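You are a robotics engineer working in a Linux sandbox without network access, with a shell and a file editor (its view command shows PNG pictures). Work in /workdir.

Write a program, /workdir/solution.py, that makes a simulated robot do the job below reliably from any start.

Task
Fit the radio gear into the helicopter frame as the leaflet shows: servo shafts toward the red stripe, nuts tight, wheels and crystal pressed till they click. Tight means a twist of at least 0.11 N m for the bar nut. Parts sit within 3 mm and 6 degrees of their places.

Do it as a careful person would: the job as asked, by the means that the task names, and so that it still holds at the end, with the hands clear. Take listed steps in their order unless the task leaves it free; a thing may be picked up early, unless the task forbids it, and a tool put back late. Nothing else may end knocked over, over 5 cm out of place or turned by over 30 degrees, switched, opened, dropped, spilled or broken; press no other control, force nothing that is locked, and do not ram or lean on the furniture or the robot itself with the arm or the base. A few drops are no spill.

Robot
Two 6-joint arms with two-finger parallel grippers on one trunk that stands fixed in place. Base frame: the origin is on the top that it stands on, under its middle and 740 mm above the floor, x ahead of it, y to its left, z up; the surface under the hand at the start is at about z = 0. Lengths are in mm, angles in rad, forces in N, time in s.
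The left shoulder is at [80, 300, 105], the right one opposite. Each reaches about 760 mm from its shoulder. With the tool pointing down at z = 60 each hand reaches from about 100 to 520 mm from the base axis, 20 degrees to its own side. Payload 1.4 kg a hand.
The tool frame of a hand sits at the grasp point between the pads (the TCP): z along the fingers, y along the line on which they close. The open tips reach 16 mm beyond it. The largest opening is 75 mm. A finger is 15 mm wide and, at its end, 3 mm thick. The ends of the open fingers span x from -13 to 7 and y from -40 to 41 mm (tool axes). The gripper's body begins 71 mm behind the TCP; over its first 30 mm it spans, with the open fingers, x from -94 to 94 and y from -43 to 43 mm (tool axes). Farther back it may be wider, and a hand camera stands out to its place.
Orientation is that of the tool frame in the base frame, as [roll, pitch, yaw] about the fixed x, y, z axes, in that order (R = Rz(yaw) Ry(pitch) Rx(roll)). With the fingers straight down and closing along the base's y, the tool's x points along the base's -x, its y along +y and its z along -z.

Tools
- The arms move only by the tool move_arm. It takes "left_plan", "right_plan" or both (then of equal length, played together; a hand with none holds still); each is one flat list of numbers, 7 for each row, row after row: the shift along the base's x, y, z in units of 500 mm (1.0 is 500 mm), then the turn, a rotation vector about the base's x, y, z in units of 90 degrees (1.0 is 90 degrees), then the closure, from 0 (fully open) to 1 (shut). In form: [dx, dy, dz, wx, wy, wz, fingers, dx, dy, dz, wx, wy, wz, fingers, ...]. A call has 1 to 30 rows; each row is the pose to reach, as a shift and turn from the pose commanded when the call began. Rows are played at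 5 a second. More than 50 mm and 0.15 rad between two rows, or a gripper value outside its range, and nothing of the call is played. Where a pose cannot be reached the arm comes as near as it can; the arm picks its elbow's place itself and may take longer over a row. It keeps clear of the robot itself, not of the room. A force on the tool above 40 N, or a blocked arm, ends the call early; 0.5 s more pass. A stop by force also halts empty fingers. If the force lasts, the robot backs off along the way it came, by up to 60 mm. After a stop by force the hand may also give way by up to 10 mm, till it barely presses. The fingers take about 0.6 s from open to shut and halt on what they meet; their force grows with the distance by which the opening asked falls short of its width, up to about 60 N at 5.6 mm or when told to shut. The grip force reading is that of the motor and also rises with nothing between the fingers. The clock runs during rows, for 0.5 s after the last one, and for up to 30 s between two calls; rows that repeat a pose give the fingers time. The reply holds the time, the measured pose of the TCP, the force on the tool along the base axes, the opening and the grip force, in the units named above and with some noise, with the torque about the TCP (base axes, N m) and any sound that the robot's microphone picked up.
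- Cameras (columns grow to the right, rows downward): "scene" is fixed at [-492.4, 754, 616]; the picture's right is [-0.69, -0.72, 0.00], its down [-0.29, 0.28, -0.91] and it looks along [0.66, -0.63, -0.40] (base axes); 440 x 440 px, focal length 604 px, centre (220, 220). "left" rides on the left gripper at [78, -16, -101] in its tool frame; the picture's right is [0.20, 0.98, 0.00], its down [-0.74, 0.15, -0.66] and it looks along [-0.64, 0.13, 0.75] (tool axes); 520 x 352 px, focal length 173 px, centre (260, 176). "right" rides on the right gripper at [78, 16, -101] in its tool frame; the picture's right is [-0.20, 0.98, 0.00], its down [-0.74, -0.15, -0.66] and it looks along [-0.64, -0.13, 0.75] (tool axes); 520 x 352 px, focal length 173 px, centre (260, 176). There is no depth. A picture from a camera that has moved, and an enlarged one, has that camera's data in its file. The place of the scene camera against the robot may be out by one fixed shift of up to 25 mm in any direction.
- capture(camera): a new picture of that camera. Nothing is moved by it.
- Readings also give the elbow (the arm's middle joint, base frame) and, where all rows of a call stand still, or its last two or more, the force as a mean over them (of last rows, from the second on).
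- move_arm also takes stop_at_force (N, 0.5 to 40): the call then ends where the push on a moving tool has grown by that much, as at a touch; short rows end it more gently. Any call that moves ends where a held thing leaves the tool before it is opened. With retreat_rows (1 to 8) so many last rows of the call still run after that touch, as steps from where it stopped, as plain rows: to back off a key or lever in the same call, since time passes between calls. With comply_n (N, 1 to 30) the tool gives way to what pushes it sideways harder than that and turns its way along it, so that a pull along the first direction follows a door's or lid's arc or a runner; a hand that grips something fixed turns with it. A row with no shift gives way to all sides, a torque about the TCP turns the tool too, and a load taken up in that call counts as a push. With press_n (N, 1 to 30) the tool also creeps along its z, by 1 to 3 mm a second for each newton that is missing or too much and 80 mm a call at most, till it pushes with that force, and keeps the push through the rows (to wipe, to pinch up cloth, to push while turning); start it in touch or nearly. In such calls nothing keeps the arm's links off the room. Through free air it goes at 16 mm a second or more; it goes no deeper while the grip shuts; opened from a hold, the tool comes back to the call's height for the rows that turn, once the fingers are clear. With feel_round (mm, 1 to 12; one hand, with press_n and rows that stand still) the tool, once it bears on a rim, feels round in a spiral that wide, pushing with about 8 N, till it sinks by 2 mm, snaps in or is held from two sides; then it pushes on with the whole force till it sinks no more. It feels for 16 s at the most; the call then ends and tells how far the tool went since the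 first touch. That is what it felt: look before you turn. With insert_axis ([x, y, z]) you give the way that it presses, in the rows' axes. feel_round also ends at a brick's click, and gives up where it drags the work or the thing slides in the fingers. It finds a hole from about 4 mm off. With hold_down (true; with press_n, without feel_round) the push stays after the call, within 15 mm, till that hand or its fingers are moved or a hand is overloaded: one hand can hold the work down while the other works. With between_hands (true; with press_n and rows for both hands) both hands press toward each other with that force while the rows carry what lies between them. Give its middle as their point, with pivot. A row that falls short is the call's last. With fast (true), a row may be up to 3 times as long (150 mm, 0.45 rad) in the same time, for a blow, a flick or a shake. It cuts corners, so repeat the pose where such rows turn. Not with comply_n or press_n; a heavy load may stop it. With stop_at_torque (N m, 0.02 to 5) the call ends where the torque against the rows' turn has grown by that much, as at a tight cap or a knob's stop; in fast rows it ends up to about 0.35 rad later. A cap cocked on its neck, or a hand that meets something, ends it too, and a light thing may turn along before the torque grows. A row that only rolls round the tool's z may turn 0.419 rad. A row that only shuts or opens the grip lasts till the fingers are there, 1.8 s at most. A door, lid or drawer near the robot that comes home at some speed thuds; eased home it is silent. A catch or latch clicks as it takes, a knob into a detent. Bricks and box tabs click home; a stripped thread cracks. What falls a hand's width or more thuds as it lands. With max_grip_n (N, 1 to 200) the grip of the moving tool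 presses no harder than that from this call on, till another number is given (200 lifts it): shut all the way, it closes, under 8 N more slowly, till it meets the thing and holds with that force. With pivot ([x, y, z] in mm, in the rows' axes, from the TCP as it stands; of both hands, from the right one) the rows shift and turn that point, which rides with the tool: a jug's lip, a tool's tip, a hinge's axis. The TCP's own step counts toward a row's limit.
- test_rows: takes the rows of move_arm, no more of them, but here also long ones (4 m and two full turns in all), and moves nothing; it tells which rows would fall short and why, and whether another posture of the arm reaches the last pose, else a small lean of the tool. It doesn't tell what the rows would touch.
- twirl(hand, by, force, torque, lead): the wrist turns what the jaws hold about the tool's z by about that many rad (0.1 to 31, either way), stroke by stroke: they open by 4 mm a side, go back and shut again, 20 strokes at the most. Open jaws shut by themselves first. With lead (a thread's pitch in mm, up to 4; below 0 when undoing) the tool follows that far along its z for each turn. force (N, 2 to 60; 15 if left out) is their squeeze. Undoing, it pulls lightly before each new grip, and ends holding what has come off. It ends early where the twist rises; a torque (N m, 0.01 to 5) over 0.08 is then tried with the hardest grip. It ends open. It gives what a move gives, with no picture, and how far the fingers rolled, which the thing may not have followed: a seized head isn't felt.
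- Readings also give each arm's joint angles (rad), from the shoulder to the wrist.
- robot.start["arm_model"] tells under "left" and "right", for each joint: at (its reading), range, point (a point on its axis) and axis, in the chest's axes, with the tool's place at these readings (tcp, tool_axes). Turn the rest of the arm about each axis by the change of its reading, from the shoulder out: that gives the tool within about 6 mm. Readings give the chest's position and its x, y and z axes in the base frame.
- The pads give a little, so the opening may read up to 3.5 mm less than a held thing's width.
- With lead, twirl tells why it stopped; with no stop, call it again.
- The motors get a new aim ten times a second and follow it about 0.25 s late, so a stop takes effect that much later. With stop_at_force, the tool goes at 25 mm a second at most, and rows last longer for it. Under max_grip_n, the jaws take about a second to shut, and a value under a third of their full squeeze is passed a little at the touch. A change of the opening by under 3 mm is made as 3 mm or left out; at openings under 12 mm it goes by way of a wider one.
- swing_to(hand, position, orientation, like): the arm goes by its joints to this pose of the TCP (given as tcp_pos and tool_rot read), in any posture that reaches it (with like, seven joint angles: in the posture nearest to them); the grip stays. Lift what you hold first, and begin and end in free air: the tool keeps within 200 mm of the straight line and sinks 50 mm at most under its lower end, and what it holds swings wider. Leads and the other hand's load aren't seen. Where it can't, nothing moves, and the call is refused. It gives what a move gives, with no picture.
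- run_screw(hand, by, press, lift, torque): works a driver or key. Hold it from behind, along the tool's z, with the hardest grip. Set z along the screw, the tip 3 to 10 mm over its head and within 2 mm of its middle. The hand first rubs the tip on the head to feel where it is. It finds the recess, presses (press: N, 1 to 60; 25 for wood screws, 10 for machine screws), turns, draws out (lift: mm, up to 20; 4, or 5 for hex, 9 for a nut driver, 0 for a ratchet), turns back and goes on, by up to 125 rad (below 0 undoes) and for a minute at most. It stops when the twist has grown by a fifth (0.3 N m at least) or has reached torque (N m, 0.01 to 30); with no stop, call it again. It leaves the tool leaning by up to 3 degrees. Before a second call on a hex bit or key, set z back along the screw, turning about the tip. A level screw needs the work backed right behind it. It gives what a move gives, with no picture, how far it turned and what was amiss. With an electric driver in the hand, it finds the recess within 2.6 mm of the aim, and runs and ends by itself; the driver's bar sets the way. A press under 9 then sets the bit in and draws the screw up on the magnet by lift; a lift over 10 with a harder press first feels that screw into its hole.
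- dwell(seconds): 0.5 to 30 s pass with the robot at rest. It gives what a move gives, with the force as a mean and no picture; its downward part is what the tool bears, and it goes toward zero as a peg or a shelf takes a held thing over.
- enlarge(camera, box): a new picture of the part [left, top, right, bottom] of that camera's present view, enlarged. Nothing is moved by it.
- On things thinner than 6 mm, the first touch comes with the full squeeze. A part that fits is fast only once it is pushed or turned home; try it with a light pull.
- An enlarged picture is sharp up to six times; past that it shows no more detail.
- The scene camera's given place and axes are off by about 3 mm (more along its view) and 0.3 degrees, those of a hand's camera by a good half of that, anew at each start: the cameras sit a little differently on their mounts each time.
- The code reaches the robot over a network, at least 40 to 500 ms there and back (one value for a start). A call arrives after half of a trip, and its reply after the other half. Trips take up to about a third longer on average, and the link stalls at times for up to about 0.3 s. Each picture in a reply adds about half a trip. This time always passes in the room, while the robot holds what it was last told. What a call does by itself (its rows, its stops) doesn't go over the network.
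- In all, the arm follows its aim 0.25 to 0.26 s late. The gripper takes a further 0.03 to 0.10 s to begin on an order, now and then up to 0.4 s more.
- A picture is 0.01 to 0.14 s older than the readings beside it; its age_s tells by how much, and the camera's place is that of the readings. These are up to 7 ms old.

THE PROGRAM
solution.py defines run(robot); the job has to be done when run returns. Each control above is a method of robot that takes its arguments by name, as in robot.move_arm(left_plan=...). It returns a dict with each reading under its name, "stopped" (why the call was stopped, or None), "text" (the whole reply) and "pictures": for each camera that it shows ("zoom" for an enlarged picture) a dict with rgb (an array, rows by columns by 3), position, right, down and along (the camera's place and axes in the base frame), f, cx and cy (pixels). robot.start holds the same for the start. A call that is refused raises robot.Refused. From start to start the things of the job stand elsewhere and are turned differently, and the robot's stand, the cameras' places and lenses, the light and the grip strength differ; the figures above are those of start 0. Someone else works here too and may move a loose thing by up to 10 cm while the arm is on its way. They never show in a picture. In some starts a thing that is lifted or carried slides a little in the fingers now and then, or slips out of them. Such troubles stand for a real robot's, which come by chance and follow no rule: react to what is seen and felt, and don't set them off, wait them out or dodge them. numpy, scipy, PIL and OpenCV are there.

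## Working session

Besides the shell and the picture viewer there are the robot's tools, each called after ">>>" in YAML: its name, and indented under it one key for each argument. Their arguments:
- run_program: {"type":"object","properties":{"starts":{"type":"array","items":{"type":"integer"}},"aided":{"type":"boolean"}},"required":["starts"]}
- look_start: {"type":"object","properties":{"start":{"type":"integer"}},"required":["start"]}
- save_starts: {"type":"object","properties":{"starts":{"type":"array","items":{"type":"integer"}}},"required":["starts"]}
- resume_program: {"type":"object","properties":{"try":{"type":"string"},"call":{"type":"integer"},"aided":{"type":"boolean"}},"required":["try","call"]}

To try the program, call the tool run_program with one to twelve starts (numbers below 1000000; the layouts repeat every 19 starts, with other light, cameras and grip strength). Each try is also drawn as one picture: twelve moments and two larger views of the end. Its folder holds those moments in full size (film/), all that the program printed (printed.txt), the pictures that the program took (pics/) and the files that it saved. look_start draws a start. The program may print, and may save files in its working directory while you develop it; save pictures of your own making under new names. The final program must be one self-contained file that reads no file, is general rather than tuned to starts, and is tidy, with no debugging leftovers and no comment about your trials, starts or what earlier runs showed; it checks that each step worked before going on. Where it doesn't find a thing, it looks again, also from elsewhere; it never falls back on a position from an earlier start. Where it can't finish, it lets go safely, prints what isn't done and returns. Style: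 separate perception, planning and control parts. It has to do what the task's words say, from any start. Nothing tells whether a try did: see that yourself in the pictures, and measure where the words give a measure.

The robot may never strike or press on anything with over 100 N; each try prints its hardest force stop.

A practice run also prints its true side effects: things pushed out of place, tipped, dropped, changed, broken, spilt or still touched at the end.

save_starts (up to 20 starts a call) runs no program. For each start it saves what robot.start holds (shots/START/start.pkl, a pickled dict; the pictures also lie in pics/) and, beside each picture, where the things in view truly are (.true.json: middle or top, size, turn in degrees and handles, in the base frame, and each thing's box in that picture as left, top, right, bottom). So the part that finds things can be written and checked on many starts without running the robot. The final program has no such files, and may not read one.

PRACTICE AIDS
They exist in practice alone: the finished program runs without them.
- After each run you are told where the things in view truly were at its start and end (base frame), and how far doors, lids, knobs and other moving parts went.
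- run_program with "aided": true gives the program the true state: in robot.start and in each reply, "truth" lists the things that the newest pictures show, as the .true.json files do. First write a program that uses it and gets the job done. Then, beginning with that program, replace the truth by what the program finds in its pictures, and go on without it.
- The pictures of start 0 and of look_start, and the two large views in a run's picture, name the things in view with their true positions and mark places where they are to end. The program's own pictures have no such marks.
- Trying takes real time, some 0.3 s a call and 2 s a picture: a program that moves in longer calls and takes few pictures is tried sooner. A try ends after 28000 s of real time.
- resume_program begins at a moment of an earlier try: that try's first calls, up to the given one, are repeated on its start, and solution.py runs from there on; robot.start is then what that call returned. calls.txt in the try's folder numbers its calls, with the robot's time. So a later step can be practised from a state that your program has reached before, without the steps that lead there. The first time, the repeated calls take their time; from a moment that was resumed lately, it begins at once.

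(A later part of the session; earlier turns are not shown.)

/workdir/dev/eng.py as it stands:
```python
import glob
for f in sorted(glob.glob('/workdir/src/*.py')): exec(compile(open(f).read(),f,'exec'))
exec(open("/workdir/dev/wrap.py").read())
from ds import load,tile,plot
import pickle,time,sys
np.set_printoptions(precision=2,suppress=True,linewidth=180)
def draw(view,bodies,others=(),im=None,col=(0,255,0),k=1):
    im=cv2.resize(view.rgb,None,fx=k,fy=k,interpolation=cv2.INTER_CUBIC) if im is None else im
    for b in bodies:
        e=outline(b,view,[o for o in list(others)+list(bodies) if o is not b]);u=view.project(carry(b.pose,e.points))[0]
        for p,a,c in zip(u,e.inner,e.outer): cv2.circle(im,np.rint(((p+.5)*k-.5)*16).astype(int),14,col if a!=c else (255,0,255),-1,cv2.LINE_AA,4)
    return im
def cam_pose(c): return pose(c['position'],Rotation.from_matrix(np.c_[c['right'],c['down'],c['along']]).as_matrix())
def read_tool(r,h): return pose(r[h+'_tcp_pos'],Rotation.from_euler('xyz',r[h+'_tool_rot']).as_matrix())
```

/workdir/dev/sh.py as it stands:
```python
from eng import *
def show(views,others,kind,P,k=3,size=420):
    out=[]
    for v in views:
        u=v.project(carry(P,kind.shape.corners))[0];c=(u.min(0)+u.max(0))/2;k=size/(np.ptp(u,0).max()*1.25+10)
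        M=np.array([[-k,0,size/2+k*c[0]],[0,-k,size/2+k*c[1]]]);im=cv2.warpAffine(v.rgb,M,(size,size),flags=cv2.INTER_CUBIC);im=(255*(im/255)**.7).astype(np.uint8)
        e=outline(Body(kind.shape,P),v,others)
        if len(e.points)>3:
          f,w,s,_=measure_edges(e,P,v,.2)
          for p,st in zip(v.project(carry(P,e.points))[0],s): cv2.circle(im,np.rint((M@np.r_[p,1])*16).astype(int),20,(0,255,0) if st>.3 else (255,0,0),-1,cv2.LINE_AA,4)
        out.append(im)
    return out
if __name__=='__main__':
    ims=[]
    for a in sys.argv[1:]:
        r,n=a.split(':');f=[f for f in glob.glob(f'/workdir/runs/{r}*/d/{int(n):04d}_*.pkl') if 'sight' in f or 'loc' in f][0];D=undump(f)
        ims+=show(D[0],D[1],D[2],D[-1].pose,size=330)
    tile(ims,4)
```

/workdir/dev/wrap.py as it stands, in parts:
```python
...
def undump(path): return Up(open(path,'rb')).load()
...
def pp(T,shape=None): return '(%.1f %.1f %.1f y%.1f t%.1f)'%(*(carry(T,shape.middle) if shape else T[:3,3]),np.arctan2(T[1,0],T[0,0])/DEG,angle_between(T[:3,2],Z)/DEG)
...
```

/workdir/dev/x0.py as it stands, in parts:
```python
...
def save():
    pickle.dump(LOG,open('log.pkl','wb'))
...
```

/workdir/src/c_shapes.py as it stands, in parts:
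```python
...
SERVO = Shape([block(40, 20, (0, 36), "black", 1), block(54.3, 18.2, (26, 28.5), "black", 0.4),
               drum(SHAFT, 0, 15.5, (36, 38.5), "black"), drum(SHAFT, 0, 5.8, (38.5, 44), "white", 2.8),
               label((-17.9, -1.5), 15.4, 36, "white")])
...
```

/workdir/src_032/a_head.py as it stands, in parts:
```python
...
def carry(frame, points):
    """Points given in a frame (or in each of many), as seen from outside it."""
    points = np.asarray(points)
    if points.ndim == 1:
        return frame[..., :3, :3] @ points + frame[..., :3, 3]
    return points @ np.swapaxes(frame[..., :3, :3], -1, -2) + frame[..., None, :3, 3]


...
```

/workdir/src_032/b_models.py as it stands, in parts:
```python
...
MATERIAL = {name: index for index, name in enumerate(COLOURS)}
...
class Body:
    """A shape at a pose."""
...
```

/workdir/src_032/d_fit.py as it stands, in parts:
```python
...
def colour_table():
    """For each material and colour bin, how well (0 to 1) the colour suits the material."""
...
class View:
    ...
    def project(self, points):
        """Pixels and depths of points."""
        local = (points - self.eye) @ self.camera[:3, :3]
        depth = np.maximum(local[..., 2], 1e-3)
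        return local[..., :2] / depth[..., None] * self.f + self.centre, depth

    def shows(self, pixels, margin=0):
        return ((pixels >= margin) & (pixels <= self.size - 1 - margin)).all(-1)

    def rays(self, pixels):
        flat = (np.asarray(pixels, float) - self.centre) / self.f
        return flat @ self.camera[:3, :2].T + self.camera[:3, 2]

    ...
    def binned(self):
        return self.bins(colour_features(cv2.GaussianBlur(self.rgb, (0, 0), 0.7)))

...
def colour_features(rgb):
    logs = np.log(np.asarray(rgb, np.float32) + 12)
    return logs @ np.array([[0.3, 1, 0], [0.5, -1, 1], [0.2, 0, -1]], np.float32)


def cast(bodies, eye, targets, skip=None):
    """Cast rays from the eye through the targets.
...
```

```bash
cd /workdir; grep -n "COLOURS" -A32 src/b_models.py | sed -n 1,60p; grep -n "def colour_features" -A42 src/*.py | cut -d- -f3- | head -70; for s in 199 201 202 203 207 208 211; do echo == $s; ./lg 032:$s | grep "locate servo" | grep -E "t(8[0-9]|9[0-9])" | head -8; done
```

```text
81:COLOURS = {
82-    "mat": [((-0.15, 0, 0), (0.3, 0.009, 0.009)), ((-0.6, 0, 0), (0.3, 0.016, 0.016))],
83-    "wood": [((-0.35, 0.21, 0.29), (0.25, 0.022, 0.033)), ((-0.9, 0.24, 0.32), (0.35, 0.03, 0.05))],
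84-    "ply": [((0.05, 0.15, 0.28), (0.2, 0.03, 0.05)), ((-0.5, 0.2, 0.38), (0.35, 0.03, 0.05)),
85-            ((0.25, 0.04, 0.22), (0.12, 0.05, 0.05))],
86-    "black": [((-1.3, 0.04, 0.02), (0.4, 0.028, 0.028)), ((-0.5, 0.038, 0.015), (0.3, 0.014, 0.014))],
87-    "white": [((0.18, 0.05, 0.07), (0.16, 0.013, 0.016)), ((0.25, 0.02, 0.02), (0.12, 0.03, 0.03)),
88-              ((-0.45, 0.07, 0.1), (0.35, 0.025, 0.03)), ((-1.2, 0.09, 0.14), (0.4, 0.025, 0.035))],
89-    "silver": [((-0.2, 0.025, 0.012), (0.38, 0.017, 0.017)), ((-0.55, 0.08, 0.08), (0.3, 0.03, 0.04)),
90-               ((0.3, 0.02, 0.02), (0.12, 0.02, 0.02))],
91-    "brass": [((-0.7, 0.19, 0.6), (0.4, 0.04, 0.08)), ((0.1, 0.13, 0.52), (0.25, 0.05, 0.11)),
92-              ((-1.1, 0.35, 0.78), (0.3, 0.06, 0.1)), ((0.35, 0.03, 0.22), (0.12, 0.04, 0.12))],
93-    "blue": [((-0.65, -0.45, -0.5), (0.42, 0.11, 0.07)), ((-0.05, -0.15, -0.3), (0.22, 0.07, 0.09))],
94-    "green": [((-0.8, -0.5, 0.52), (0.55, 0.12, 0.13)), ((-0.6, -0.25, 0.25), (0.6, 0.08, 0.08))],
95-    "red": [((-0.7, 0.8, 0.09), (0.5, 0.2, 0.05)), ((-0.15, 0.5, 0.05), (0.2, 0.13, 0.035))],
96-    "orange": [((-0.4, 0.53, 0.7), (0.35, 0.07, 0.16)), ((0, 0.35, 0.36), (0.2, 0.07, 0.09)),
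97-               ((0.15, 0.15, 0.3), (0.12, 0.07, 0.08)), ((-1.7, 0.38, 0.34), (0.22, 0.06, 0.08))],
98-}
99:MATERIAL = {name: index for index, name in enumerate(COLOURS)}
100-MAT_TOP = 12.0
101-
102-
103-@dataclass
104-class Solid:
105-    """A convex piece of a shape: its corners, material and the radius of its edges."""
106-    corners: np.ndarray
107-    material: str
108-    rounding: float = 0.0
109-    radius: float = 0.0
110-    printed: bool = False
111-    traced: bool = True
112-
113-    @cached_property
114-    def planes(self):
115-        planes = ConvexHull(self.corners).equations
116-        return planes[np.unique(planes.round(4) + 0.0, axis=0, return_index=True)[1]]
117-
118-    def edges(self, spacing):
119-        """Rows of point, tangent, the normals of the two faces, and rounding radius."""
120-        rows = []
121-        if self.radius:
122-            middle = self.corners.mean(0) * [1, 1, 0]
123-            low, high = self.corners[:, 2].min(), self.corners[:, 2].max()
124-            count = max(4, int(2 * np.pi * self.radius / spacing))
125-            for a in np.arange(count) * 2 * np.pi / count:
126-                out = np.array([np.cos(a), np.sin(a), 0])
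127-                for height, cap in ((high, Z), (low, -Z))[:1 if self.printed else 2]:
128-                    rim = middle + out * self.radius + height * Z
129-                    rows.append([*rim, *np.cross(Z, out), *cap, *out, self.rounding])
130-            for height in np.arange(low + spacing / 2, high, spacing):
131-                for way in (Z, -Z):
--
181:        self.trust = np.array([0.25 if name == mirror else 1 for name in COLOURS])
182-        self.solids, self.spacing = solids, spacing
183-        self.planes = np.vstack([s.planes for s in solids])
184-        self.owner = np.repeat(np.arange(len(solids)), [len(s.planes) for s in solids])
185-        self.first = np.searchsorted(self.owner, np.arange(len(solids)))
186-        self.materials = np.array([MATERIAL[s.material] for s in solids])
187-        self.printed = np.array([s.printed for s in solids])
188-        self.centres = np.array([s.corners.mean(0) for s in solids])
src/d_fit.py:89:def colour_features(rgb):
    logs = np.log(np.asarray(rgb, np.float32) + 12)
    return logs @ np.array([[0.3, 1, 0], [0.5, -1, 1], [0.2, 0, -1]], np.float32)


def cast(bodies, eye, targets, skip=None):
    """Cast rays from the eye through the targets.

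    Gives where each first meets a body (1 at its target), the material there (-1 for none)
    and the body's index.  skip names, for each ray, a solid of the first body to pass through.
    """
    rays = targets - eye
    nearest, material, which = np.zeros(len(rays)), np.full(len(rays), -1), np.full(len(rays), -1)
    if not len(rays):
        return nearest, material, which
    axis = unit(unit(rays).mean(0))
    spread = np.arccos(np.clip((unit(rays) @ axis).min(), -1, 1))
    for index, body in enumerate(bodies):
        shape, axes = body.shape, body.pose[:3, :3]
        origin = (eye - body.pose[:3, 3]) @ axes
        offsets = shape.centres - origin
        away = np.sqrt((offsets ** 2).sum(1))
        off_axis = np.arccos(np.clip(offsets @ (axis @ axes) / away, -1, 1))
        near = (away < shape.radii) | (off_axis < spread + np.arcsin(np.minimum(shape.radii / away, 1)))
        if not near.any():
            continue
        local = (rays @ axes).T.astype(np.float32)
        for k in np.flatnonzero(near):
            planes = shape.solids[k].planes
            outside = planes[:, :3] @ origin + planes[:, 3] + 1e-7
            if outside.max() < 0:
                continue
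            closeness = (planes[:, :3] / -outside[:, None]).astype(np.float32) @ local
            entry = closeness[outside > 0].min(0)
            hit = (entry > closeness[outside < 0].max(0)) & (entry > nearest)
            if index == 0 and skip is not None:
                hit &= skip != k
            nearest[hit], material[hit], which[hit] = entry[hit], shape.materials[k], index
    return 1 / np.maximum(nearest, 1e-6), material, which


# ======================================================================================
# Perception: fitting a shape to pictures
== 199
46 locate servo 1 (-413.0 -149.4 10.0 y-90.2 t90.0) sup 0.90 agr 0.82 sh 0.20 m 0.26 False
78 locate servo 1 (-58.2 -315.1 10.0 y36.4 t90.0) sup 0.36 agr 0.54 sh 0.94 m 0.08 False
91 locate servo 1 (-60.0 -320.9 10.0 y-49.1 t90.0) sup 0.47 agr 0.55 sh 0.94 m 0.25 False
100 locate servo 1 (76.3 205.0 22.0 y-180.0 t90.0) sup 0.33 agr 0.51 sh 1.00 m 0.07 False
113 locate servo 1 (-382.6 -160.3 10.0 y90.3 t90.0) sup 0.39 agr 0.70 sh 0.31 m 0.10 False
323 locate servo 1 (-438.5 -197.6 10.0 y-164.4 t90.0) sup 0.57 agr 0.74 sh 0.27 m 0.19 False
337 locate servo 1 (-412.3 -161.8 10.0 y91.6 t90.0) sup 0.55 agr 0.71 sh 0.30 m 0.17 False
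342 locate servo 1 (-64.4 -316.2 27.4 y-54.7 t89.9) sup 0.64 agr 0.80 sh 1.00 m 0.36 True
== 201
46 locate servo 1 (-54.3 -215.6 21.9 y-162.3 t90.0) sup 0.36 agr 0.77 sh 1.00 m 0.55 False
47 locate servo 1 (53.8 -228.5 22.0 y-90.4 t90.0) sup 0.41 agr 0.76 sh 1.00 m 0.62 False
55 locate servo 1 (43.2 227.3 22.0 y-1.6 t90.0) sup 0.39 agr 0.57 sh 1.00 m 0.22 False
79 locate servo 1 (48.6 217.1 22.0 y89.7 t90.0) sup 0.34 agr 0.51 sh 1.00 m 0.07 False
93 locate servo 1 (51.8 -224.4 22.0 y-95.9 t90.0) sup 0.36 agr 0.78 sh 1.00 m 0.61 False
94 locate servo 1 (51.9 -225.0 22.0 y82.5 t90.0) sup 0.36 agr 0.78 sh 1.00 m 0.60 False
== 202
48 locate servo 1 (-453.6 -262.6 10.0 y76.7 t90.0) sup 0.53 agr 0.61 sh 0.40 m 0.26 False
63 locate servo 1 (30.8 228.6 22.0 y74.6 t90.0) sup 0.44 agr 0.47 sh 1.00 m 0.22 False
64 locate servo 1 (25.9 236.0 22.1 y164.2 t90.0) sup 0.45 agr 0.40 sh 1.00 m 0.18 False
69 locate servo 1 (-8.0 -214.9 22.0 y-167.7 t90.0) sup 0.26 agr 0.64 sh 1.00 m 0.34 False
82 locate servo 1 (105.1 -258.7 9.9 y107.4 t90.0) sup 0.77 agr 0.60 sh 0.91 m 0.25 True
83 locate servo 1 (-31.9 -316.1 10.0 y-165.2 t90.0) sup 0.41 agr 0.69 sh 0.93 m 0.54 False
91 locate servo 1 (12.6 228.6 22.1 y-104.2 t90.0) sup 0.33 agr 0.47 sh 1.00 m 0.09 False
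96 locate servo 1 (-421.3 -169.8 10.0 y164.9 t90.0) sup 0.45 agr 0.80 sh 0.26 m 0.17 False
== 203
47 locate servo 1 (-77.4 -331.6 10.5 y-8.0 t88.7) sup 0.81 agr 0.42 sh 1.00 m 0.28 False
63 locate servo 1 (58.6 202.4 22.0 y-177.4 t90.0) sup 0.25 agr 0.45 sh 0.99 m 0.07 False
68 locate servo 1 (58.5 199.0 22.1 y96.6 t90.0) sup 0.25 agr 0.43 sh 1.00 m -0.05 False
81 locate servo 1 (-77.7 -330.7 9.8 y-7.2 t90.0) sup 0.74 agr 0.54 sh 1.00 m 0.59 True
225 locate servo 1 (-77.4 -329.9 9.9 y-7.2 t90.0) sup 0.61 agr 0.56 sh 1.00 m 0.61 False
229 locate servo 2 (-77.4 -330.2 9.7 y-7.3 t90.0) sup 0.67 agr 0.51 sh 1.00 m 0.52 False
234 locate servo 1 (-78.5 -328.8 9.0 y-7.3 t90.2) sup 0.74 agr 0.55 sh 1.00 m 0.67 True
252 locate servo 1 (-175.2 -240.1 22.2 y-120.0 t90.2) sup 0.80 agr 0.83 sh 1.00 m 1.00 True
== 207
58 locate servo 1 (-51.3 -302.3 22.4 y-69.1 t90.6) sup 0.40 agr 0.68 sh 0.99 m 0.24 False
69 locate servo 1 (-52.5 -315.9 9.9 y-158.6 t90.0) sup 0.80 agr 0.63 sh 0.92 m 0.34 True
251 locate servo 1 (-53.1 -316.0 9.9 y21.8 t90.0) sup 0.80 agr 0.69 sh 0.99 m 0.48 True
255 locate servo 2 (-53.1 -315.1 9.3 y22.0 t90.3) sup 0.73 agr 0.60 sh 1.00 m 0.32 True
273 locate servo 1 (-417.9 -259.4 10.0 y-179.4 t90.0) sup 0.69 agr 0.72 sh 0.19 m 0.17 False
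293 locate servo 1 (-363.7 -308.0 10.0 y-90.4 t90.0) sup 0.54 agr 0.54 sh 0.68 m 0.26 False
300 locate servo 1 (-52.8 -315.1 8.7 y22.1 t91.5) sup 0.71 agr 0.66 sh 1.00 m 0.41 True
304 locate servo 2 (-53.0 -315.7 8.6 y22.0 t91.2) sup 0.75 agr 0.66 sh 1.00 m 0.36 True
== 208
58 locate servo 1 (-50.2 -219.7 22.0 y20.0 t90.0) sup 0.35 agr 0.68 sh 1.00 m 0.33 False
63 locate servo 1 (38.5 195.5 22.1 y-2.2 t90.0) sup 0.43 agr 0.48 sh 1.00 m 0.23 False
64 locate servo 1 (38.5 195.6 22.1 y-2.1 t90.0) sup 0.43 agr 0.48 sh 1.00 m 0.23 False
75 locate servo 1 (29.6 182.1 22.0 y-0.3 t90.0) sup 0.27 agr 0.57 sh 1.00 m 0.08 False
85 locate servo 1 (-55.4 -218.1 21.9 y8.0 t90.0) sup 0.42 agr 0.67 sh 1.00 m 0.38 False
99 locate servo 1 (54.9 -319.8 9.9 y-28.0 t90.0) sup 0.66 agr 0.66 sh 1.00 m 0.58 True
263 locate servo 1 (55.3 -319.7 9.5 y-29.0 t89.0) sup 0.64 agr 0.64 sh 0.98 m 0.52 True
267 locate servo 2 (55.0 -319.2 9.8 y151.5 t90.0) sup 0.59 agr 0.57 sh 1.00 m 0.43 False
== 211
68 locate servo 1 (49.9 203.4 22.0 y-65.2 t90.0) sup 0.25 agr 0.53 sh 1.00 m -0.02 False
83 locate servo 1 (-136.3 -314.1 10.0 y7.1 t90.0) sup 0.28 agr 0.47 sh 0.87 m 0.00 False
241 locate servo 1 (-136.9 -320.5 10.0 y-18.0 t90.0) sup 0.66 agr 0.44 sh 0.95 m 0.31 False
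254 locate servo 1 (-133.6 -311.5 10.0 y-18.0 t90.0) sup 0.43 agr 0.53 sh 0.99 m 0.12 False
297 locate servo 1 (-138.4 -317.0 10.0 y-17.9 t90.0) sup 0.55 agr 0.67 sh 1.00 m 0.68 False
302 locate servo 1 (-139.2 -318.1 9.8 y-17.7 t90.0) sup 0.63 agr 0.53 sh 1.00 m 0.59 False
343 locate servo 1 (-140.0 -320.0 20.4 y-51.3 t84.3) sup 0.21 agr 0.58 sh 1.00 m -0.15 False
362 locate servo 1 (-138.0 -314.7 22.9 y-33.4 t81.2) sup 0.48 agr 0.68 sh 1.00 m 0.12 False
```

```bash
cd /workdir/dev; python3 sh.py 032_start203:47 032_start203:225 032_start211:241 032_start211:302 032_start208:263 032_start207:251 032_start199:91 032_start202:82 032_start201:190
```

```text
(no output)
```

View /workdir/pics/a.png

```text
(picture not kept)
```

```bash
cd /workdir; sed -n 1,88p src/d_fit.py; cat dev/eng.py; cat dev/sh.py | head -30
```

```text
# ======================================================================================
# Perception: pictures and colours
# ======================================================================================

GAMMA = 2.2
BLOOM = 0.17  # pixels by which a bright area spreads into a dark one
COLOUR_BINS = (38, 81, 81)
NEUTRAL_BIN = np.array([28, 40, 40], np.float32)
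PLAIN_MAT = np.array([5.25, -0.03, -0.02], np.float32)
FINE_HUE = 0.05  # hues nearer to the mat's than this are binned finely


@lru_cache
def colour_table():
    """For each material and colour bin, how well (0 to 1) the colour suits the material."""
    light, *hues = [(np.arange(n) - middle) / 10 for n, middle in zip(COLOUR_BINS, NEUTRAL_BIN)]
    axes = [light] + [FINE_HUE * np.sinh(hue) for hue in hues]
    density = np.zeros((len(COLOURS),) + COLOUR_BINS, np.float32)
    for row, blobs in zip(density, COLOURS.values()):
        for mean, spread in blobs:
            a, b, c = [(((axis - m) / s) ** 2).astype(np.float32) for axis, m, s in zip(axes, mean, spread)]
            row += (1 + (a[:, None, None] + b[:, None] + c) / 6) ** -4 / np.prod(spread) ** 0.5
    density = density.reshape(len(COLOURS), -1)
    return density / (0.7 * density + 0.3 * density.sum(0) + 0.02)


class View:
    """A picture with the place of its camera and the bodies that may hide things in it."""

    def __init__(self, picture, camera, mat_colour):
        self.rgb = np.ascontiguousarray(picture["rgb"], np.uint8)
        self.f = picture["f"]
        self.centre = np.array([picture["cx"], picture["cy"]]) - 0.5
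        self.size = np.array(self.rgb.shape[1::-1])
        self.camera = camera
        self.mat_colour = mat_colour
        self.blockers = []

    @property
    def eye(self):
        return self.camera[:3, 3]

    def project(self, points):
        """Pixels and depths of points."""
        local = (points - self.eye) @ self.camera[:3, :3]
        depth = np.maximum(local[..., 2], 1e-3)
        return local[..., :2] / depth[..., None] * self.f + self.centre, depth

    def shows(self, pixels, margin=0):
        return ((pixels >= margin) & (pixels <= self.size - 1 - margin)).all(-1)

    def rays(self, pixels):
        flat = (np.asarray(pixels, float) - self.centre) / self.f
        return flat @ self.camera[:3, :2].T + self.camera[:3, 2]

    def on_level(self, pixels, height):
        rays = self.rays(pixels)
        return self.eye + rays * (height - self.eye[2]) / np.minimum(rays[..., 2:], -1e-6)

    def sample(self, pixels, blur=0):
        """The light (0 to 1) at an (n, m, 2) array of pixels, from the picture smoothed blur times."""
        return cv2.remap(self.pyramid[blur], (pixels / 2 ** max(blur - 1, 0)).astype(np.float32), None,
                         cv2.INTER_LINEAR, borderMode=cv2.BORDER_REPLICATE) / np.float32(65535)

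    @cached_property
    def pyramid(self):
        light = ((np.arange(256) / 255) ** GAMMA * 65535).astype(np.uint16)[self.rgb]
        levels = [cv2.GaussianBlur(light, (0, 0), 0.7), cv2.GaussianBlur(light, (0, 0), 1.3)]
        for _ in range(2):
            levels.append(cv2.pyrDown(levels[-1]))
        return levels

    def bins(self, features):
        burnt = np.clip((features[..., :1] - 5.52) / 0.06, 0, 1)
        relative = features - self.mat_colour - burnt * (PLAIN_MAT - self.mat_colour)
        relative[..., 1:] = np.arcsinh(relative[..., 1:] / FINE_HUE)
        index = np.rint(10 * relative + NEUTRAL_BIN).astype(np.int32)
        return np.ravel_multi_index(np.moveaxis(index, -1, 0), COLOUR_BINS, mode="clip").astype(np.int32)

    @cached_property
    def binned(self):
        return self.bins(colour_features(cv2.GaussianBlur(self.rgb, (0, 0), 0.7)))

    def suits(self, *materials):
        """A picture of how well each pixel suits one of the materials."""
        return np.max([colour_table()[MATERIAL[m]][self.binned] for m in materials], 0)


import glob
for f in sorted(glob.glob('/workdir/src/*.py')): exec(compile(open(f).read(),f,'exec'))
exec(open("/workdir/dev/wrap.py").read())
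from ds import load,tile,plot
import pickle,time,sys
np.set_printoptions(precision=2,suppress=True,linewidth=180)
def draw(view,bodies,others=(),im=None,col=(0,255,0),k=1):
    im=cv2.resize(view.rgb,None,fx=k,fy=k,interpolation=cv2.INTER_CUBIC) if im is None else im
    for b in bodies:
        e=outline(b,view,[o for o in list(others)+list(bodies) if o is not b]);u=view.project(carry(b.pose,e.points))[0]
        for p,a,c in zip(u,e.inner,e.outer): cv2.circle(im,np.rint(((p+.5)*k-.5)*16).astype(int),14,col if a!=c else (255,0,255),-1,cv2.LINE_AA,4)
    return im
def cam_pose(c): return pose(c['position'],Rotation.from_matrix(np.c_[c['right'],c['down'],c['along']]).as_matrix())
def read_tool(r,h): return pose(r[h+'_tcp_pos'],Rotation.from_euler('xyz',r[h+'_tool_rot']).as_matrix())
from eng import *
def show(views,others,kind,P,k=3,size=420):
    out=[]
    for v in views:
        u=v.project(carry(P,kind.shape.corners))[0];c=(u.min(0)+u.max(0))/2;k=size/(np.ptp(u,0).max()*1.25+10)
        M=np.array([[-k,0,size/2+k*c[0]],[0,-k,size/2+k*c[1]]]);im=cv2.warpAffine(v.rgb,M,(size,size),flags=cv2.INTER_CUBIC);im=(255*(im/255)**.7).astype(np.uint8)
        e=outline(Body(kind.shape,P),v,others)
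        if len(e.points)>3:
          f,w,s,_=measure_edges(e,P,v,.2)
          for p,st in zip(v.project(carry(P,e.points))[0],s): cv2.circle(im,np.rint((M@np.r_[p,1])*16).astype(int),20,(0,255,0) if st>.3 else (255,0,0),-1,cv2.LINE_AA,4)
        out.append(im)
    return out
if __name__=='__main__':
    ims=[]
    for a in sys.argv[1:]:
        r,n=a.split(':');f=[f for f in glob.glob(f'/workdir/runs/{r}*/d/{int(n):04d}_*.pkl') if 'sight' in f or 'loc' in f][0];D=undump(f)
        ims+=show(D[0],D[1],D[2],D[-1].pose,size=330)
    tile(ims,4)
```

```bash
cd /workdir/dev; cat > w13.py <<'E'
from eng import *
F=[];G=[]
for f in sorted(glob.glob('/workdir/runs/032*/d/*_loc_servo.pkl')):
    views,bodies,kind,near,r=undump(f)
    if r is None or r.support<0.62 or r.shown<0.8: continue
    v=views[-1];px=v.project(carry(r.pose,SERVO.corners))[0];(l,t),(rr,b)=px.min(0),px.max(0)
    P=np.mgrid[l:rr:50j,t:b:50j].reshape(2,-1).T;P=P[v.shows(P)]
    ok=np.ones(len(P),bool)
    for d in ((4,0),(-4,0),(0,4),(0,-4)):
        _,m,w=cast([Body(SERVO,r.pose),*bodies,*v.blockers],v.eye,v.eye+v.rays(P+d));ok&=(w==0)&(m==MATERIAL['black'])
    P=np.rint(P[ok]).astype(int);x=colour_features(cv2.GaussianBlur(v.rgb,(0,0),.7))[P[:,1],P[:,0]]-v.mat_colour
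    s=colour_table()[MATERIAL['black']][v.binned[P[:,1],P[:,0]]]
    print(f[18:35],pp(r.pose),'%.2f %.2f'%(r.support,s.mean()),'low',np.median(x[s<.4],0) if (s<.4).any() else '',(s<.4).mean().round(2)) if s.mean()<0.7 else 0
    F.append(np.c_[x,s])
F=np.vstack(F);np.save('/tmp/blk.npy',F)
for lo,hi in ((-3,-1.8),(-1.8,-1.5),(-1.5,-1.2),(-1.2,-.9),(-.9,-.5),(-.5,1)):
    k=(F[:,0]>lo)&(F[:,0]<=hi);b=k&(F[:,3]<.4);print(lo,hi,k.sum(),b.sum(),np.percentile(F[b,1:3],[10,50,90],axis=0).T.ravel() if b.any() else '')
E
python3 w13.py
```

```text
start198/d/0191_l (-130.9 -287.3 11.8 y-149.3 t0.0) 0.74 0.67 low [-1.33  0.17  0.13] 0.23
start198/d/0196_l (-131.1 -286.7 11.6 y-149.0 t0.0) 0.78 0.29 low [-1.79  0.3   0.25] 0.66
start198/d/0244_l (-130.7 -287.6 11.6 y-149.3 t0.0) 0.68 0.65 low [-1.58  0.18  0.14] 0.29
start198/d/0263_l (-141.8 -240.0 12.0 y120.5 t1.0) 0.79 0.62 low [-1.82  0.18  0.13] 0.29
start199/d/0258_l (-107.3 -239.5 12.1 y-59.6 t1.0) 0.69 0.55 low [-2.06  0.15  0.13] 0.36
start199/d/0353_l (-68.5 -304.0 8.6 y36.0 t90.1) 0.74 0.58 low [-1.84  0.25  0.3 ] 0.35
start199/d/0404_l (-68.6 -304.0 8.4 y36.0 t90.3) 0.71 0.54 low [-1.81  0.25  0.28] 0.35
start199/d/0448_l (-68.0 -304.8 8.4 y35.8 t89.9) 0.74 0.66 low [-1.61  0.24  0.29] 0.27
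start199/d/0452_l (-68.6 -304.9 8.9 y35.9 t89.7) 0.78 0.32 low [-1.53  0.19  0.13] 0.64
start199/d/0457_l (-68.3 -304.6 9.7 y35.9 t90.0) 0.89 0.44 low [-1.72  0.18  0.13] 0.51
start199/d/0471_l (-66.6 -304.1 10.2 y-144.2 t90.0) 0.94 0.37 low [-1.9   0.16  0.12] 0.6
start199/d/0492_l (-69.2 -301.5 9.5 y35.9 t90.0) 0.79 0.68 low [-1.65  0.18  0.18] 0.27
start199/d/0496_l (-68.6 -302.4 8.4 y35.8 t89.7) 0.75 0.59 low [-1.23  0.08  0.08] 0.33
start199/d/0539_l (-67.7 -304.2 7.4 y35.9 t90.4) 0.77 0.68 low [-1.79  0.24  0.3 ] 0.25
start199/d/0543_l (-68.1 -304.7 8.1 y36.0 t90.1) 0.81 0.38 low [-1.64  0.18  0.13] 0.58
start199/d/0587_l (-68.2 -304.5 9.6 y35.8 t90.0) 0.76 0.63 low [-1.64  0.22  0.27] 0.33
start199/d/0596_l (-68.2 -304.3 9.6 y-144.1 t90.0) 0.90 0.40 low [-1.76  0.17  0.13] 0.56
start199/d/0605_l (-68.2 -304.3 9.6 y35.7 t90.0) 0.75 0.65 low [-1.53  0.22  0.26] 0.29
start199/d/0611_l (-69.0 -304.8 9.4 y35.6 t90.0) 0.67 0.61 low [-1.57  0.19  0.18] 0.31
start201/d/0074_l (-33.8 -273.0 11.8 y115.6 t0.1) 0.82 0.52 low [-1.67  0.24  0.26] 0.45
start201/d/0190_l (-31.0 -273.4 12.0 y114.3 t0.1) 0.68 0.20 low [-2.    0.21  0.24] 0.76
start201/d/0195_l (-29.8 -274.9 11.9 y114.4 t0.0) 0.88 0.60 low [-1.52  0.17  0.2 ] 0.32
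start201/d/0199_l (-30.9 -274.2 12.2 y114.2 t0.0) 0.67 0.18 low [-1.98  0.22  0.24] 0.78
start201/d/0204_l (-29.5 -275.0 12.0 y114.4 t0.0) 0.88 0.56 low [-1.52  0.17  0.18] 0.39
start201/d/0208_l (-30.1 -275.6 12.0 y114.1 t0.0) 0.81 0.62 low [-1.73  0.19  0.22] 0.3
start201/d/0230_l (-176.6 -101.6 12.4 y0.2 t0.7) 0.78 0.64 low [-1.84  0.13  0.15] 0.31
start201/d/0282_l (-178.3 -100.7 12.3 y150.3 t0.5) 0.77 0.64 low [-1.47  0.09  0.11] 0.26
start202/d/0082_l (84.1 -265.3 9.9 y107.4 t90.0) 0.77 0.66 low [-1.57  0.18  0.16] 0.29
start202/d/0128_l (-46.5 -286.8 11.9 y-166.6 t0.0) 0.80 0.56 low [-1.71  0.16  0.16] 0.4
start202/d/0270_l (1.6 -206.6 11.1 y80.9 t0.1) 0.83 0.60 low [-2.15  0.18  0.17] 0.32
start202/d/0323_l (-36.4 -197.1 11.7 y86.6 t0.0) 0.80 0.66 low [-2.13  0.17  0.14] 0.28
start202/d/0464_l (84.0 -266.3 5.1 y-72.7 t89.2) 0.72 0.64 low [-2.13  0.21  0.26] 0.24
start202/d/0559_l (84.6 -266.5 6.7 y-73.0 t89.3) 0.74 0.60 low [-2.25  0.22  0.24] 0.33
start202/d/0610_l (-177.5 -199.3 23.6 y177.9 t90.6) 0.80 0.69 low [-1.44  0.17  0.13] 0.27
start203/d/0047_l (-74.3 -309.8 10.0 y-8.0 t88.7) 0.81 0.46 low [-1.82  0.19  0.15] 0.51
start203/d/0081_l (-74.9 -308.9 9.8 y-7.2 t90.0) 0.74 0.59 low [-1.57  0.18  0.16] 0.35
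start203/d/0229_l (-74.6 -308.4 9.7 y-7.3 t90.0) 0.67 0.51 low [-1.36  0.18  0.14] 0.44
start203/d/0234_l (-75.7 -307.0 9.1 y-7.3 t90.2) 0.74 0.63 low [-1.75  0.11  0.1 ] 0.26
start203/d/0389_l (-154.0 -253.6 22.2 y-120.3 t90.0) 0.81 0.69 low [-1.82  0.13  0.12] 0.24
start204/d/0071_l (66.8 -276.3 11.7 y-32.3 t0.9) 0.87 0.66 low [-1.2   0.18  0.16] 0.31
start205/d/0090_l (-60.3 -300.2 8.0 y85.3 t24.4) 0.81 0.64 low [-1.11  0.26  0.24] 0.29
start205/d/0187_l (-60.9 -298.7 7.5 y85.8 t25.0) 0.78 0.60 low [-1.21  0.26  0.25] 0.36
start205/d/0191_l (-61.2 -297.7 7.2 y85.7 t24.7) 0.84 0.56 low [-1.19  0.2   0.18] 0.35
start205/d/0196_l (-60.8 -296.2 7.1 y85.5 t24.4) 0.77 0.65 low [-1.88  0.18  0.13] 0.27
start205/d/0346_l (-75.6 72.5 31.0 y-5.2 t74.3) 0.88 0.69 low [-1.63  0.14  0.16] 0.23
start206/d/0052_l (-71.6 -288.8 11.9 y92.2 t0.0) 0.84 0.59 low [-1.17  0.29  0.31] 0.39
start206/d/0220_l (-73.9 -286.5 11.7 y91.1 t0.0) 0.78 0.57 low [-1.94  0.22  0.21] 0.36
start206/d/0269_l (-18.0 -274.6 11.7 y73.9 t0.0) 0.78 0.52 low [-2.16  0.23  0.18] 0.44
start207/d/0059_l (47.1 -274.5 11.9 y80.9 t0.0) 0.85 0.65 low [-1.2   0.14  0.1 ] 0.26
start207/d/0069_l (-60.5 -295.4 9.9 y-158.6 t90.0) 0.80 0.68 low [-1.39  0.17  0.14] 0.22
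start207/d/0152_l (-174.8 -80.9 12.3 y30.2 t0.7) 0.77 0.64 low [-1.65  0.14  0.15] 0.32
start207/d/0156_l (-174.5 -82.5 12.3 y30.4 t0.7) 0.85 0.63 low [-1.5   0.14  0.14] 0.28
start207/d/0190_l (44.3 -274.0 11.8 y80.0 t0.0) 0.82 0.17 low [-1.87  0.22  0.21] 0.81
start207/d/0196_l (43.7 -276.0 12.0 y79.6 t0.0) 0.75 0.46 low [-1.83  0.2   0.22] 0.47
start207/d/0199_l (44.7 -273.9 11.8 y79.6 t0.1) 0.67 0.49 low [-1.94  0.2   0.17] 0.47
start207/d/0214_l (-175.1 -80.6 12.1 y29.7 t0.4) 0.71 0.68 low [-1.78  0.13  0.13] 0.27
start207/d/0218_l (-174.9 -82.0 12.1 y30.0 t0.4) 0.82 0.65 low [-1.51  0.14  0.14] 0.28
start207/d/0255_l (-61.3 -294.7 9.4 y22.0 t90.3) 0.73 0.59 low [-1.78  0.22  0.22] 0.29
start207/d/0352_l (-62.0 -294.3 9.6 y22.1 t90.4) 0.71 0.64 low [-1.54  0.23  0.27] 0.26
start207/d/0416_l (-60.4 -296.3 9.5 y21.7 t88.8) 0.84 0.63 low [-1.37  0.17  0.11] 0.28
start207/d/0420_l (-59.7 -295.4 10.0 y21.7 t90.0) 0.78 0.61 low [-1.82  0.2   0.17] 0.35
start207/d/0516_l (-61.7 -294.7 9.6 y22.3 t90.1) 0.73 0.65 low [-1.56  0.17  0.14] 0.28
start207/d/0564_l (-61.2 -294.6 9.6 y22.0 t91.0) 0.79 0.66 low [-1.78  0.18  0.12] 0.28
start207/d/0613_l (-61.3 -295.3 9.8 y22.0 t90.5) 0.71 0.67 low [-1.32  0.19  0.2 ] 0.24
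start208/d/0084_l (-59.7 -261.3 11.8 y-0.2 t0.0) 0.78 0.61 low [-1.29  0.11  0.1 ] 0.34
start208/d/0276_l (66.3 -301.1 8.2 y-29.0 t88.6) 0.71 0.62 low [-1.57  0.19  0.2 ] 0.34
start208/d/0294_l (65.4 -299.6 9.9 y151.6 t90.0) 0.62 0.69 low [-1.95  0.23  0.29] 0.2
start208/d/0303_l (65.8 -300.8 9.9 y152.1 t90.0) 0.63 0.70 low [-1.64  0.18  0.18] 0.25
start208/d/0308_l (66.2 -299.7 10.0 y152.0 t90.0) 0.67 0.68 low [-1.83  0.18  0.2 ] 0.29
start208/d/0311_l (65.7 -299.8 10.4 y152.1 t90.6) 0.70 0.67 low [-2.04  0.18  0.2 ] 0.31
start208/d/0320_l (65.2 -300.7 9.8 y151.9 t90.0) 0.70 0.66 low [-1.76  0.17  0.18] 0.31
start211/d/0241_l (-130.1 -299.5 10.0 y-18.0 t90.0) 0.66 0.48 low [-1.37  0.19  0.12] 0.48
start211/d/0302_l (-132.5 -297.1 9.8 y-17.7 t90.0) 0.63 0.67 low [-1.72  0.28  0.28] 0.23
start211/d/0512_l (-132.4 -296.4 9.3 y-18.1 t90.2) 0.69 0.69 low [-1.49  0.18  0.14] 0.24
start211/d/0516_l (-132.2 -296.6 9.7 y-17.8 t90.0) 0.64 0.59 low [-1.88  0.35  0.33] 0.27
start211/d/0521_l (-131.0 -296.3 9.8 y-17.7 t90.0) 0.68 0.58 low [-2.09  0.15  0.11] 0.33
-3 -1.8 56157 19271 [0.1  0.19 0.28 0.09 0.17 0.32]
-1.8 -1.5 72310 16523 [0.1  0.17 0.27 0.08 0.15 0.33]
-1.5 -1.2 78696 10638 [0.1  0.17 0.26 0.07 0.15 0.34]
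-1.2 -0.9 48471 4489 [0.06 0.16 0.27 0.05 0.23 0.41]
-0.9 -0.5 33489 3144 [-0.01  0.05  0.2  -0.01  0.06  0.4 ]
-0.5 1 20618 1229 [0.   0.05 0.16 0.   0.07 0.47]
```

```bash
cd /workdir; grep -n "^POCKETS\|^TRAY\|^RECEIVER\|^CRYSTAL \|^CRYSTAL=" -A5 src/c_shapes.py | cut -c1-170; for s in 198 200 201 204 205; do ./lg 032:$s | grep -E "INSTALLED (receiver|crystal)|track receiver" | tail -4; done; ./lg2 032:205 1525 1570
```

```text
37:POCKETS = {"receiver": (29, 64, 47.5, 33.5), "gyro": (-29, 64, 41.5, 41.5), "battery": (0, 122, 57.5, 30.5)}
38-MAT = ((-219, 79), (-290, 290))
39-
40-
41-def frame_shape():
42-    sheet = (DECK - 0.1, DECK)
--
75:RECEIVER = Shape([block(46, 32, (0, 22), "red", 1.2), label((-19.3, -8.3), 27.8, 22, "white"),
76-                  label(6.7, 12.7, 22, "black")]
77-                 + [label((11, 19), (y - 1.35, y + 1.35), 22, "black") for y in range(-12, 13, 4)])
78-GYRO = Shape([block(40, 40, (0, 34), "silver", 2), label(13.9, 29.8, 34, "black")])
79-BATTERY = Shape([block(56, 29, (0, 29), "green", 2), label(24.2, 22.2, 29, "white")])
80:CRYSTAL = Shape([can(6, 12, 1.5, (0, 12), "silver"), block(6, 12, (12, 21), "orange", 0.6)], 1, mirror="silver")
81-# What is printed on a top, each line with the x of its middle, its height and its width, and whether it is light or dark.
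82-LETTERING = {GYRO: ([("GYRO", -0.2, 6.6, 24.6)], 1), BATTERY: ([("4.8 V", 4.4, 5.4, 17.6), ("600 mAh", -6.2, 3.4, 18.4)], -1)}
83-
84-
1241 track receiver 2 (28.2 64.6 26.3 y0.1 t0.4) 0.77 433 moved 1.25
1241 INSTALLED receiver ['(28.2 64.6 26.3 y0.1 t0.4)']
1509 INSTALLED crystal ['(28.9 64.0 42.7 y-179.2 t1.0)']
1512 track receiver 1 (29.1 64.1 25.5 y-0.8 t1.2) 0.87 217 moved 1.99
1069 track receiver 2 (28.1 63.8 29.6 y-0.1 t0.7) 0.83 326 moved 0.25
1074 track receiver 2 (28.3 63.8 26.2 y-0.2 t0.6) 0.82 436 moved 0.7
1074 INSTALLED receiver ['(28.3 63.8 26.2 y-0.2 t0.6)']
1278 INSTALLED crystal ['(29.2 63.8 43.8 y-1.9 t2.3)']
1133 track receiver 2 (28.8 63.3 26.3 y-0.1 t0.4) 0.83 431 moved 1.31
1133 INSTALLED receiver ['(28.8 63.3 26.3 y-0.1 t0.4)']
1326 INSTALLED crystal ['(28.9 64.0 43.4 y179.0 t1.3)']
1329 track receiver 1 (28.0 63.9 26.9 y-0.2 t0.3) 0.88 167 moved 1.36
1131 track receiver 2 (29.5 63.8 26.1 y0.0 t0.3) 0.79 435 moved 0.9
1131 INSTALLED receiver ['(29.5 63.8 26.1 y0.0 t0.3)']
1374 INSTALLED crystal ['(29.5 63.5 43.3 y-179.5 t1.5)']
1381 track receiver 1 (29.4 63.9 26.3 y-0.2 t0.7) 0.89 176 moved 0.58
1356 track receiver 2 (28.1 63.9 26.2 y-0.0 t0.2) 0.88 432 moved 1.18
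1356 INSTALLED receiver ['(28.1 63.9 26.2 y-0.0 t0.2)']
1612 INSTALLED crystal ['(29.5 63.7 43.6 y-2.3 t2.0)']
1615 track receiver 1 (29.4 64.3 26.3 y-0.4 t0.8) 0.9 186 moved 1.72
1526 track crystal 2 (29.6 63.5 51.6 y-0.1 t2.6) 0.71 213 moved 0.59
1530 track crystal 2 (30.2 63.9 52.6 y0.3 t0.4) 0.76 209 moved 0.64
1530 creep [-0.69 -0.18 0.01]
1535 track crystal 2 (29.6 64.0 52.0 y0.2 t0.2) 0.75 211 moved 0.07
1535 aligned 3.92
1536 stroke 8.9 (28 64 75 h0 l17) F [-1.8 0.9 2.9] M [ 0.03 -0.03 0.02] w 11.3 31.4 lag [ 1. 33. -0. -5. 1. 1.]
1538 track crystal 2 (29.1 64.2 48.3 y0.2 t1.6) 0.74 211 moved 0.59
1539 stroke -5.0 (28 64 79 h0 l18) F [ 1.8 -0.6 -0.4] M [-0.01 -0.01 0. ] w 11.3 31.8 lag [ 0. -28. -8. 3. -1. -1.]
1542 track crystal 2 (30.0 63.8 55.0 y0.2 t0.3) 0.77 206 moved 0.21
1542 aligned 6.92
1543 stroke 11.9 (28 64 74 h0 l17) F [-2.3 0.7 3. ] M [0. 0. 0.01] w 11.3 31.5 lag [ 1. 33. 0. -5. 1. -0.]
1545 track crystal 2 (29.1 64.2 48.2 y0.3 t1.4) 0.76 209 moved 0.17
1546 stroke -5.0 (28 65 76 h1 l18) F [ 1.7 -1.2 -1.2] M [-0.03 0. -0.01] w 11.3 31.4 lag [ -1. -34. -7. 3. -2. -1.]
1549 track crystal 2 (29.9 64.0 53.0 y0.3 t0.1) 0.79 207 moved 0.3
1549 aligned 4.89
1550 stroke 9.9 (28 65 74 h0 l17) F [-2.2 1.4 2.1] M [ 0.02 -0.04 -0.01] w 11.3 31.8 lag [-0. 34. -2. -3. 0. -1.]
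1552 track crystal 2 (29.0 64.1 48.3 y0.4 t1.5) 0.78 205 moved 0.34
1553 stroke -5.0 (28 65 79 h1 l18) F [ 1.4 -0.9 -0.5] M [ 0.01 -0.02 -0.01] w 11.3 31.5 lag [ 0. -27. -8. 3. 0. -0.]
1556 track crystal 2 (30.2 63.9 55.0 y0.4 t0.3) 0.79 205 moved 0.45
1556 creep [-0.4 -0.26 0.02]
1561 track crystal 2 (29.7 63.8 54.8 y0.3 t0.4) 0.75 208 moved 0.13
1561 aligned 6.7
1562 stroke 11.7 (27 63 73 h0 l17) F [-0.7 0.6 0.9] M [0. 0.05 0.01] w 11.3 31.8 lag [ 2. 29. 1. -5. 1. 1.]
1564 track crystal 2 (28.7 64.2 46.6 y0.4 t1.8) 0.8 173 moved 0.32
1565 stroke -5.0 (28 65 78 h1 l18) F [ 1.9 -0.6 -0.1] M [-0.03 0.02 0.01] w 11.3 31.8 lag [ -1. -26. -8. 3. -1. 0.]
1566 SETBACK the part does not go in ['install', 'supply', 'deliver', 'insert']
1566 * recover
1568 * unload
```

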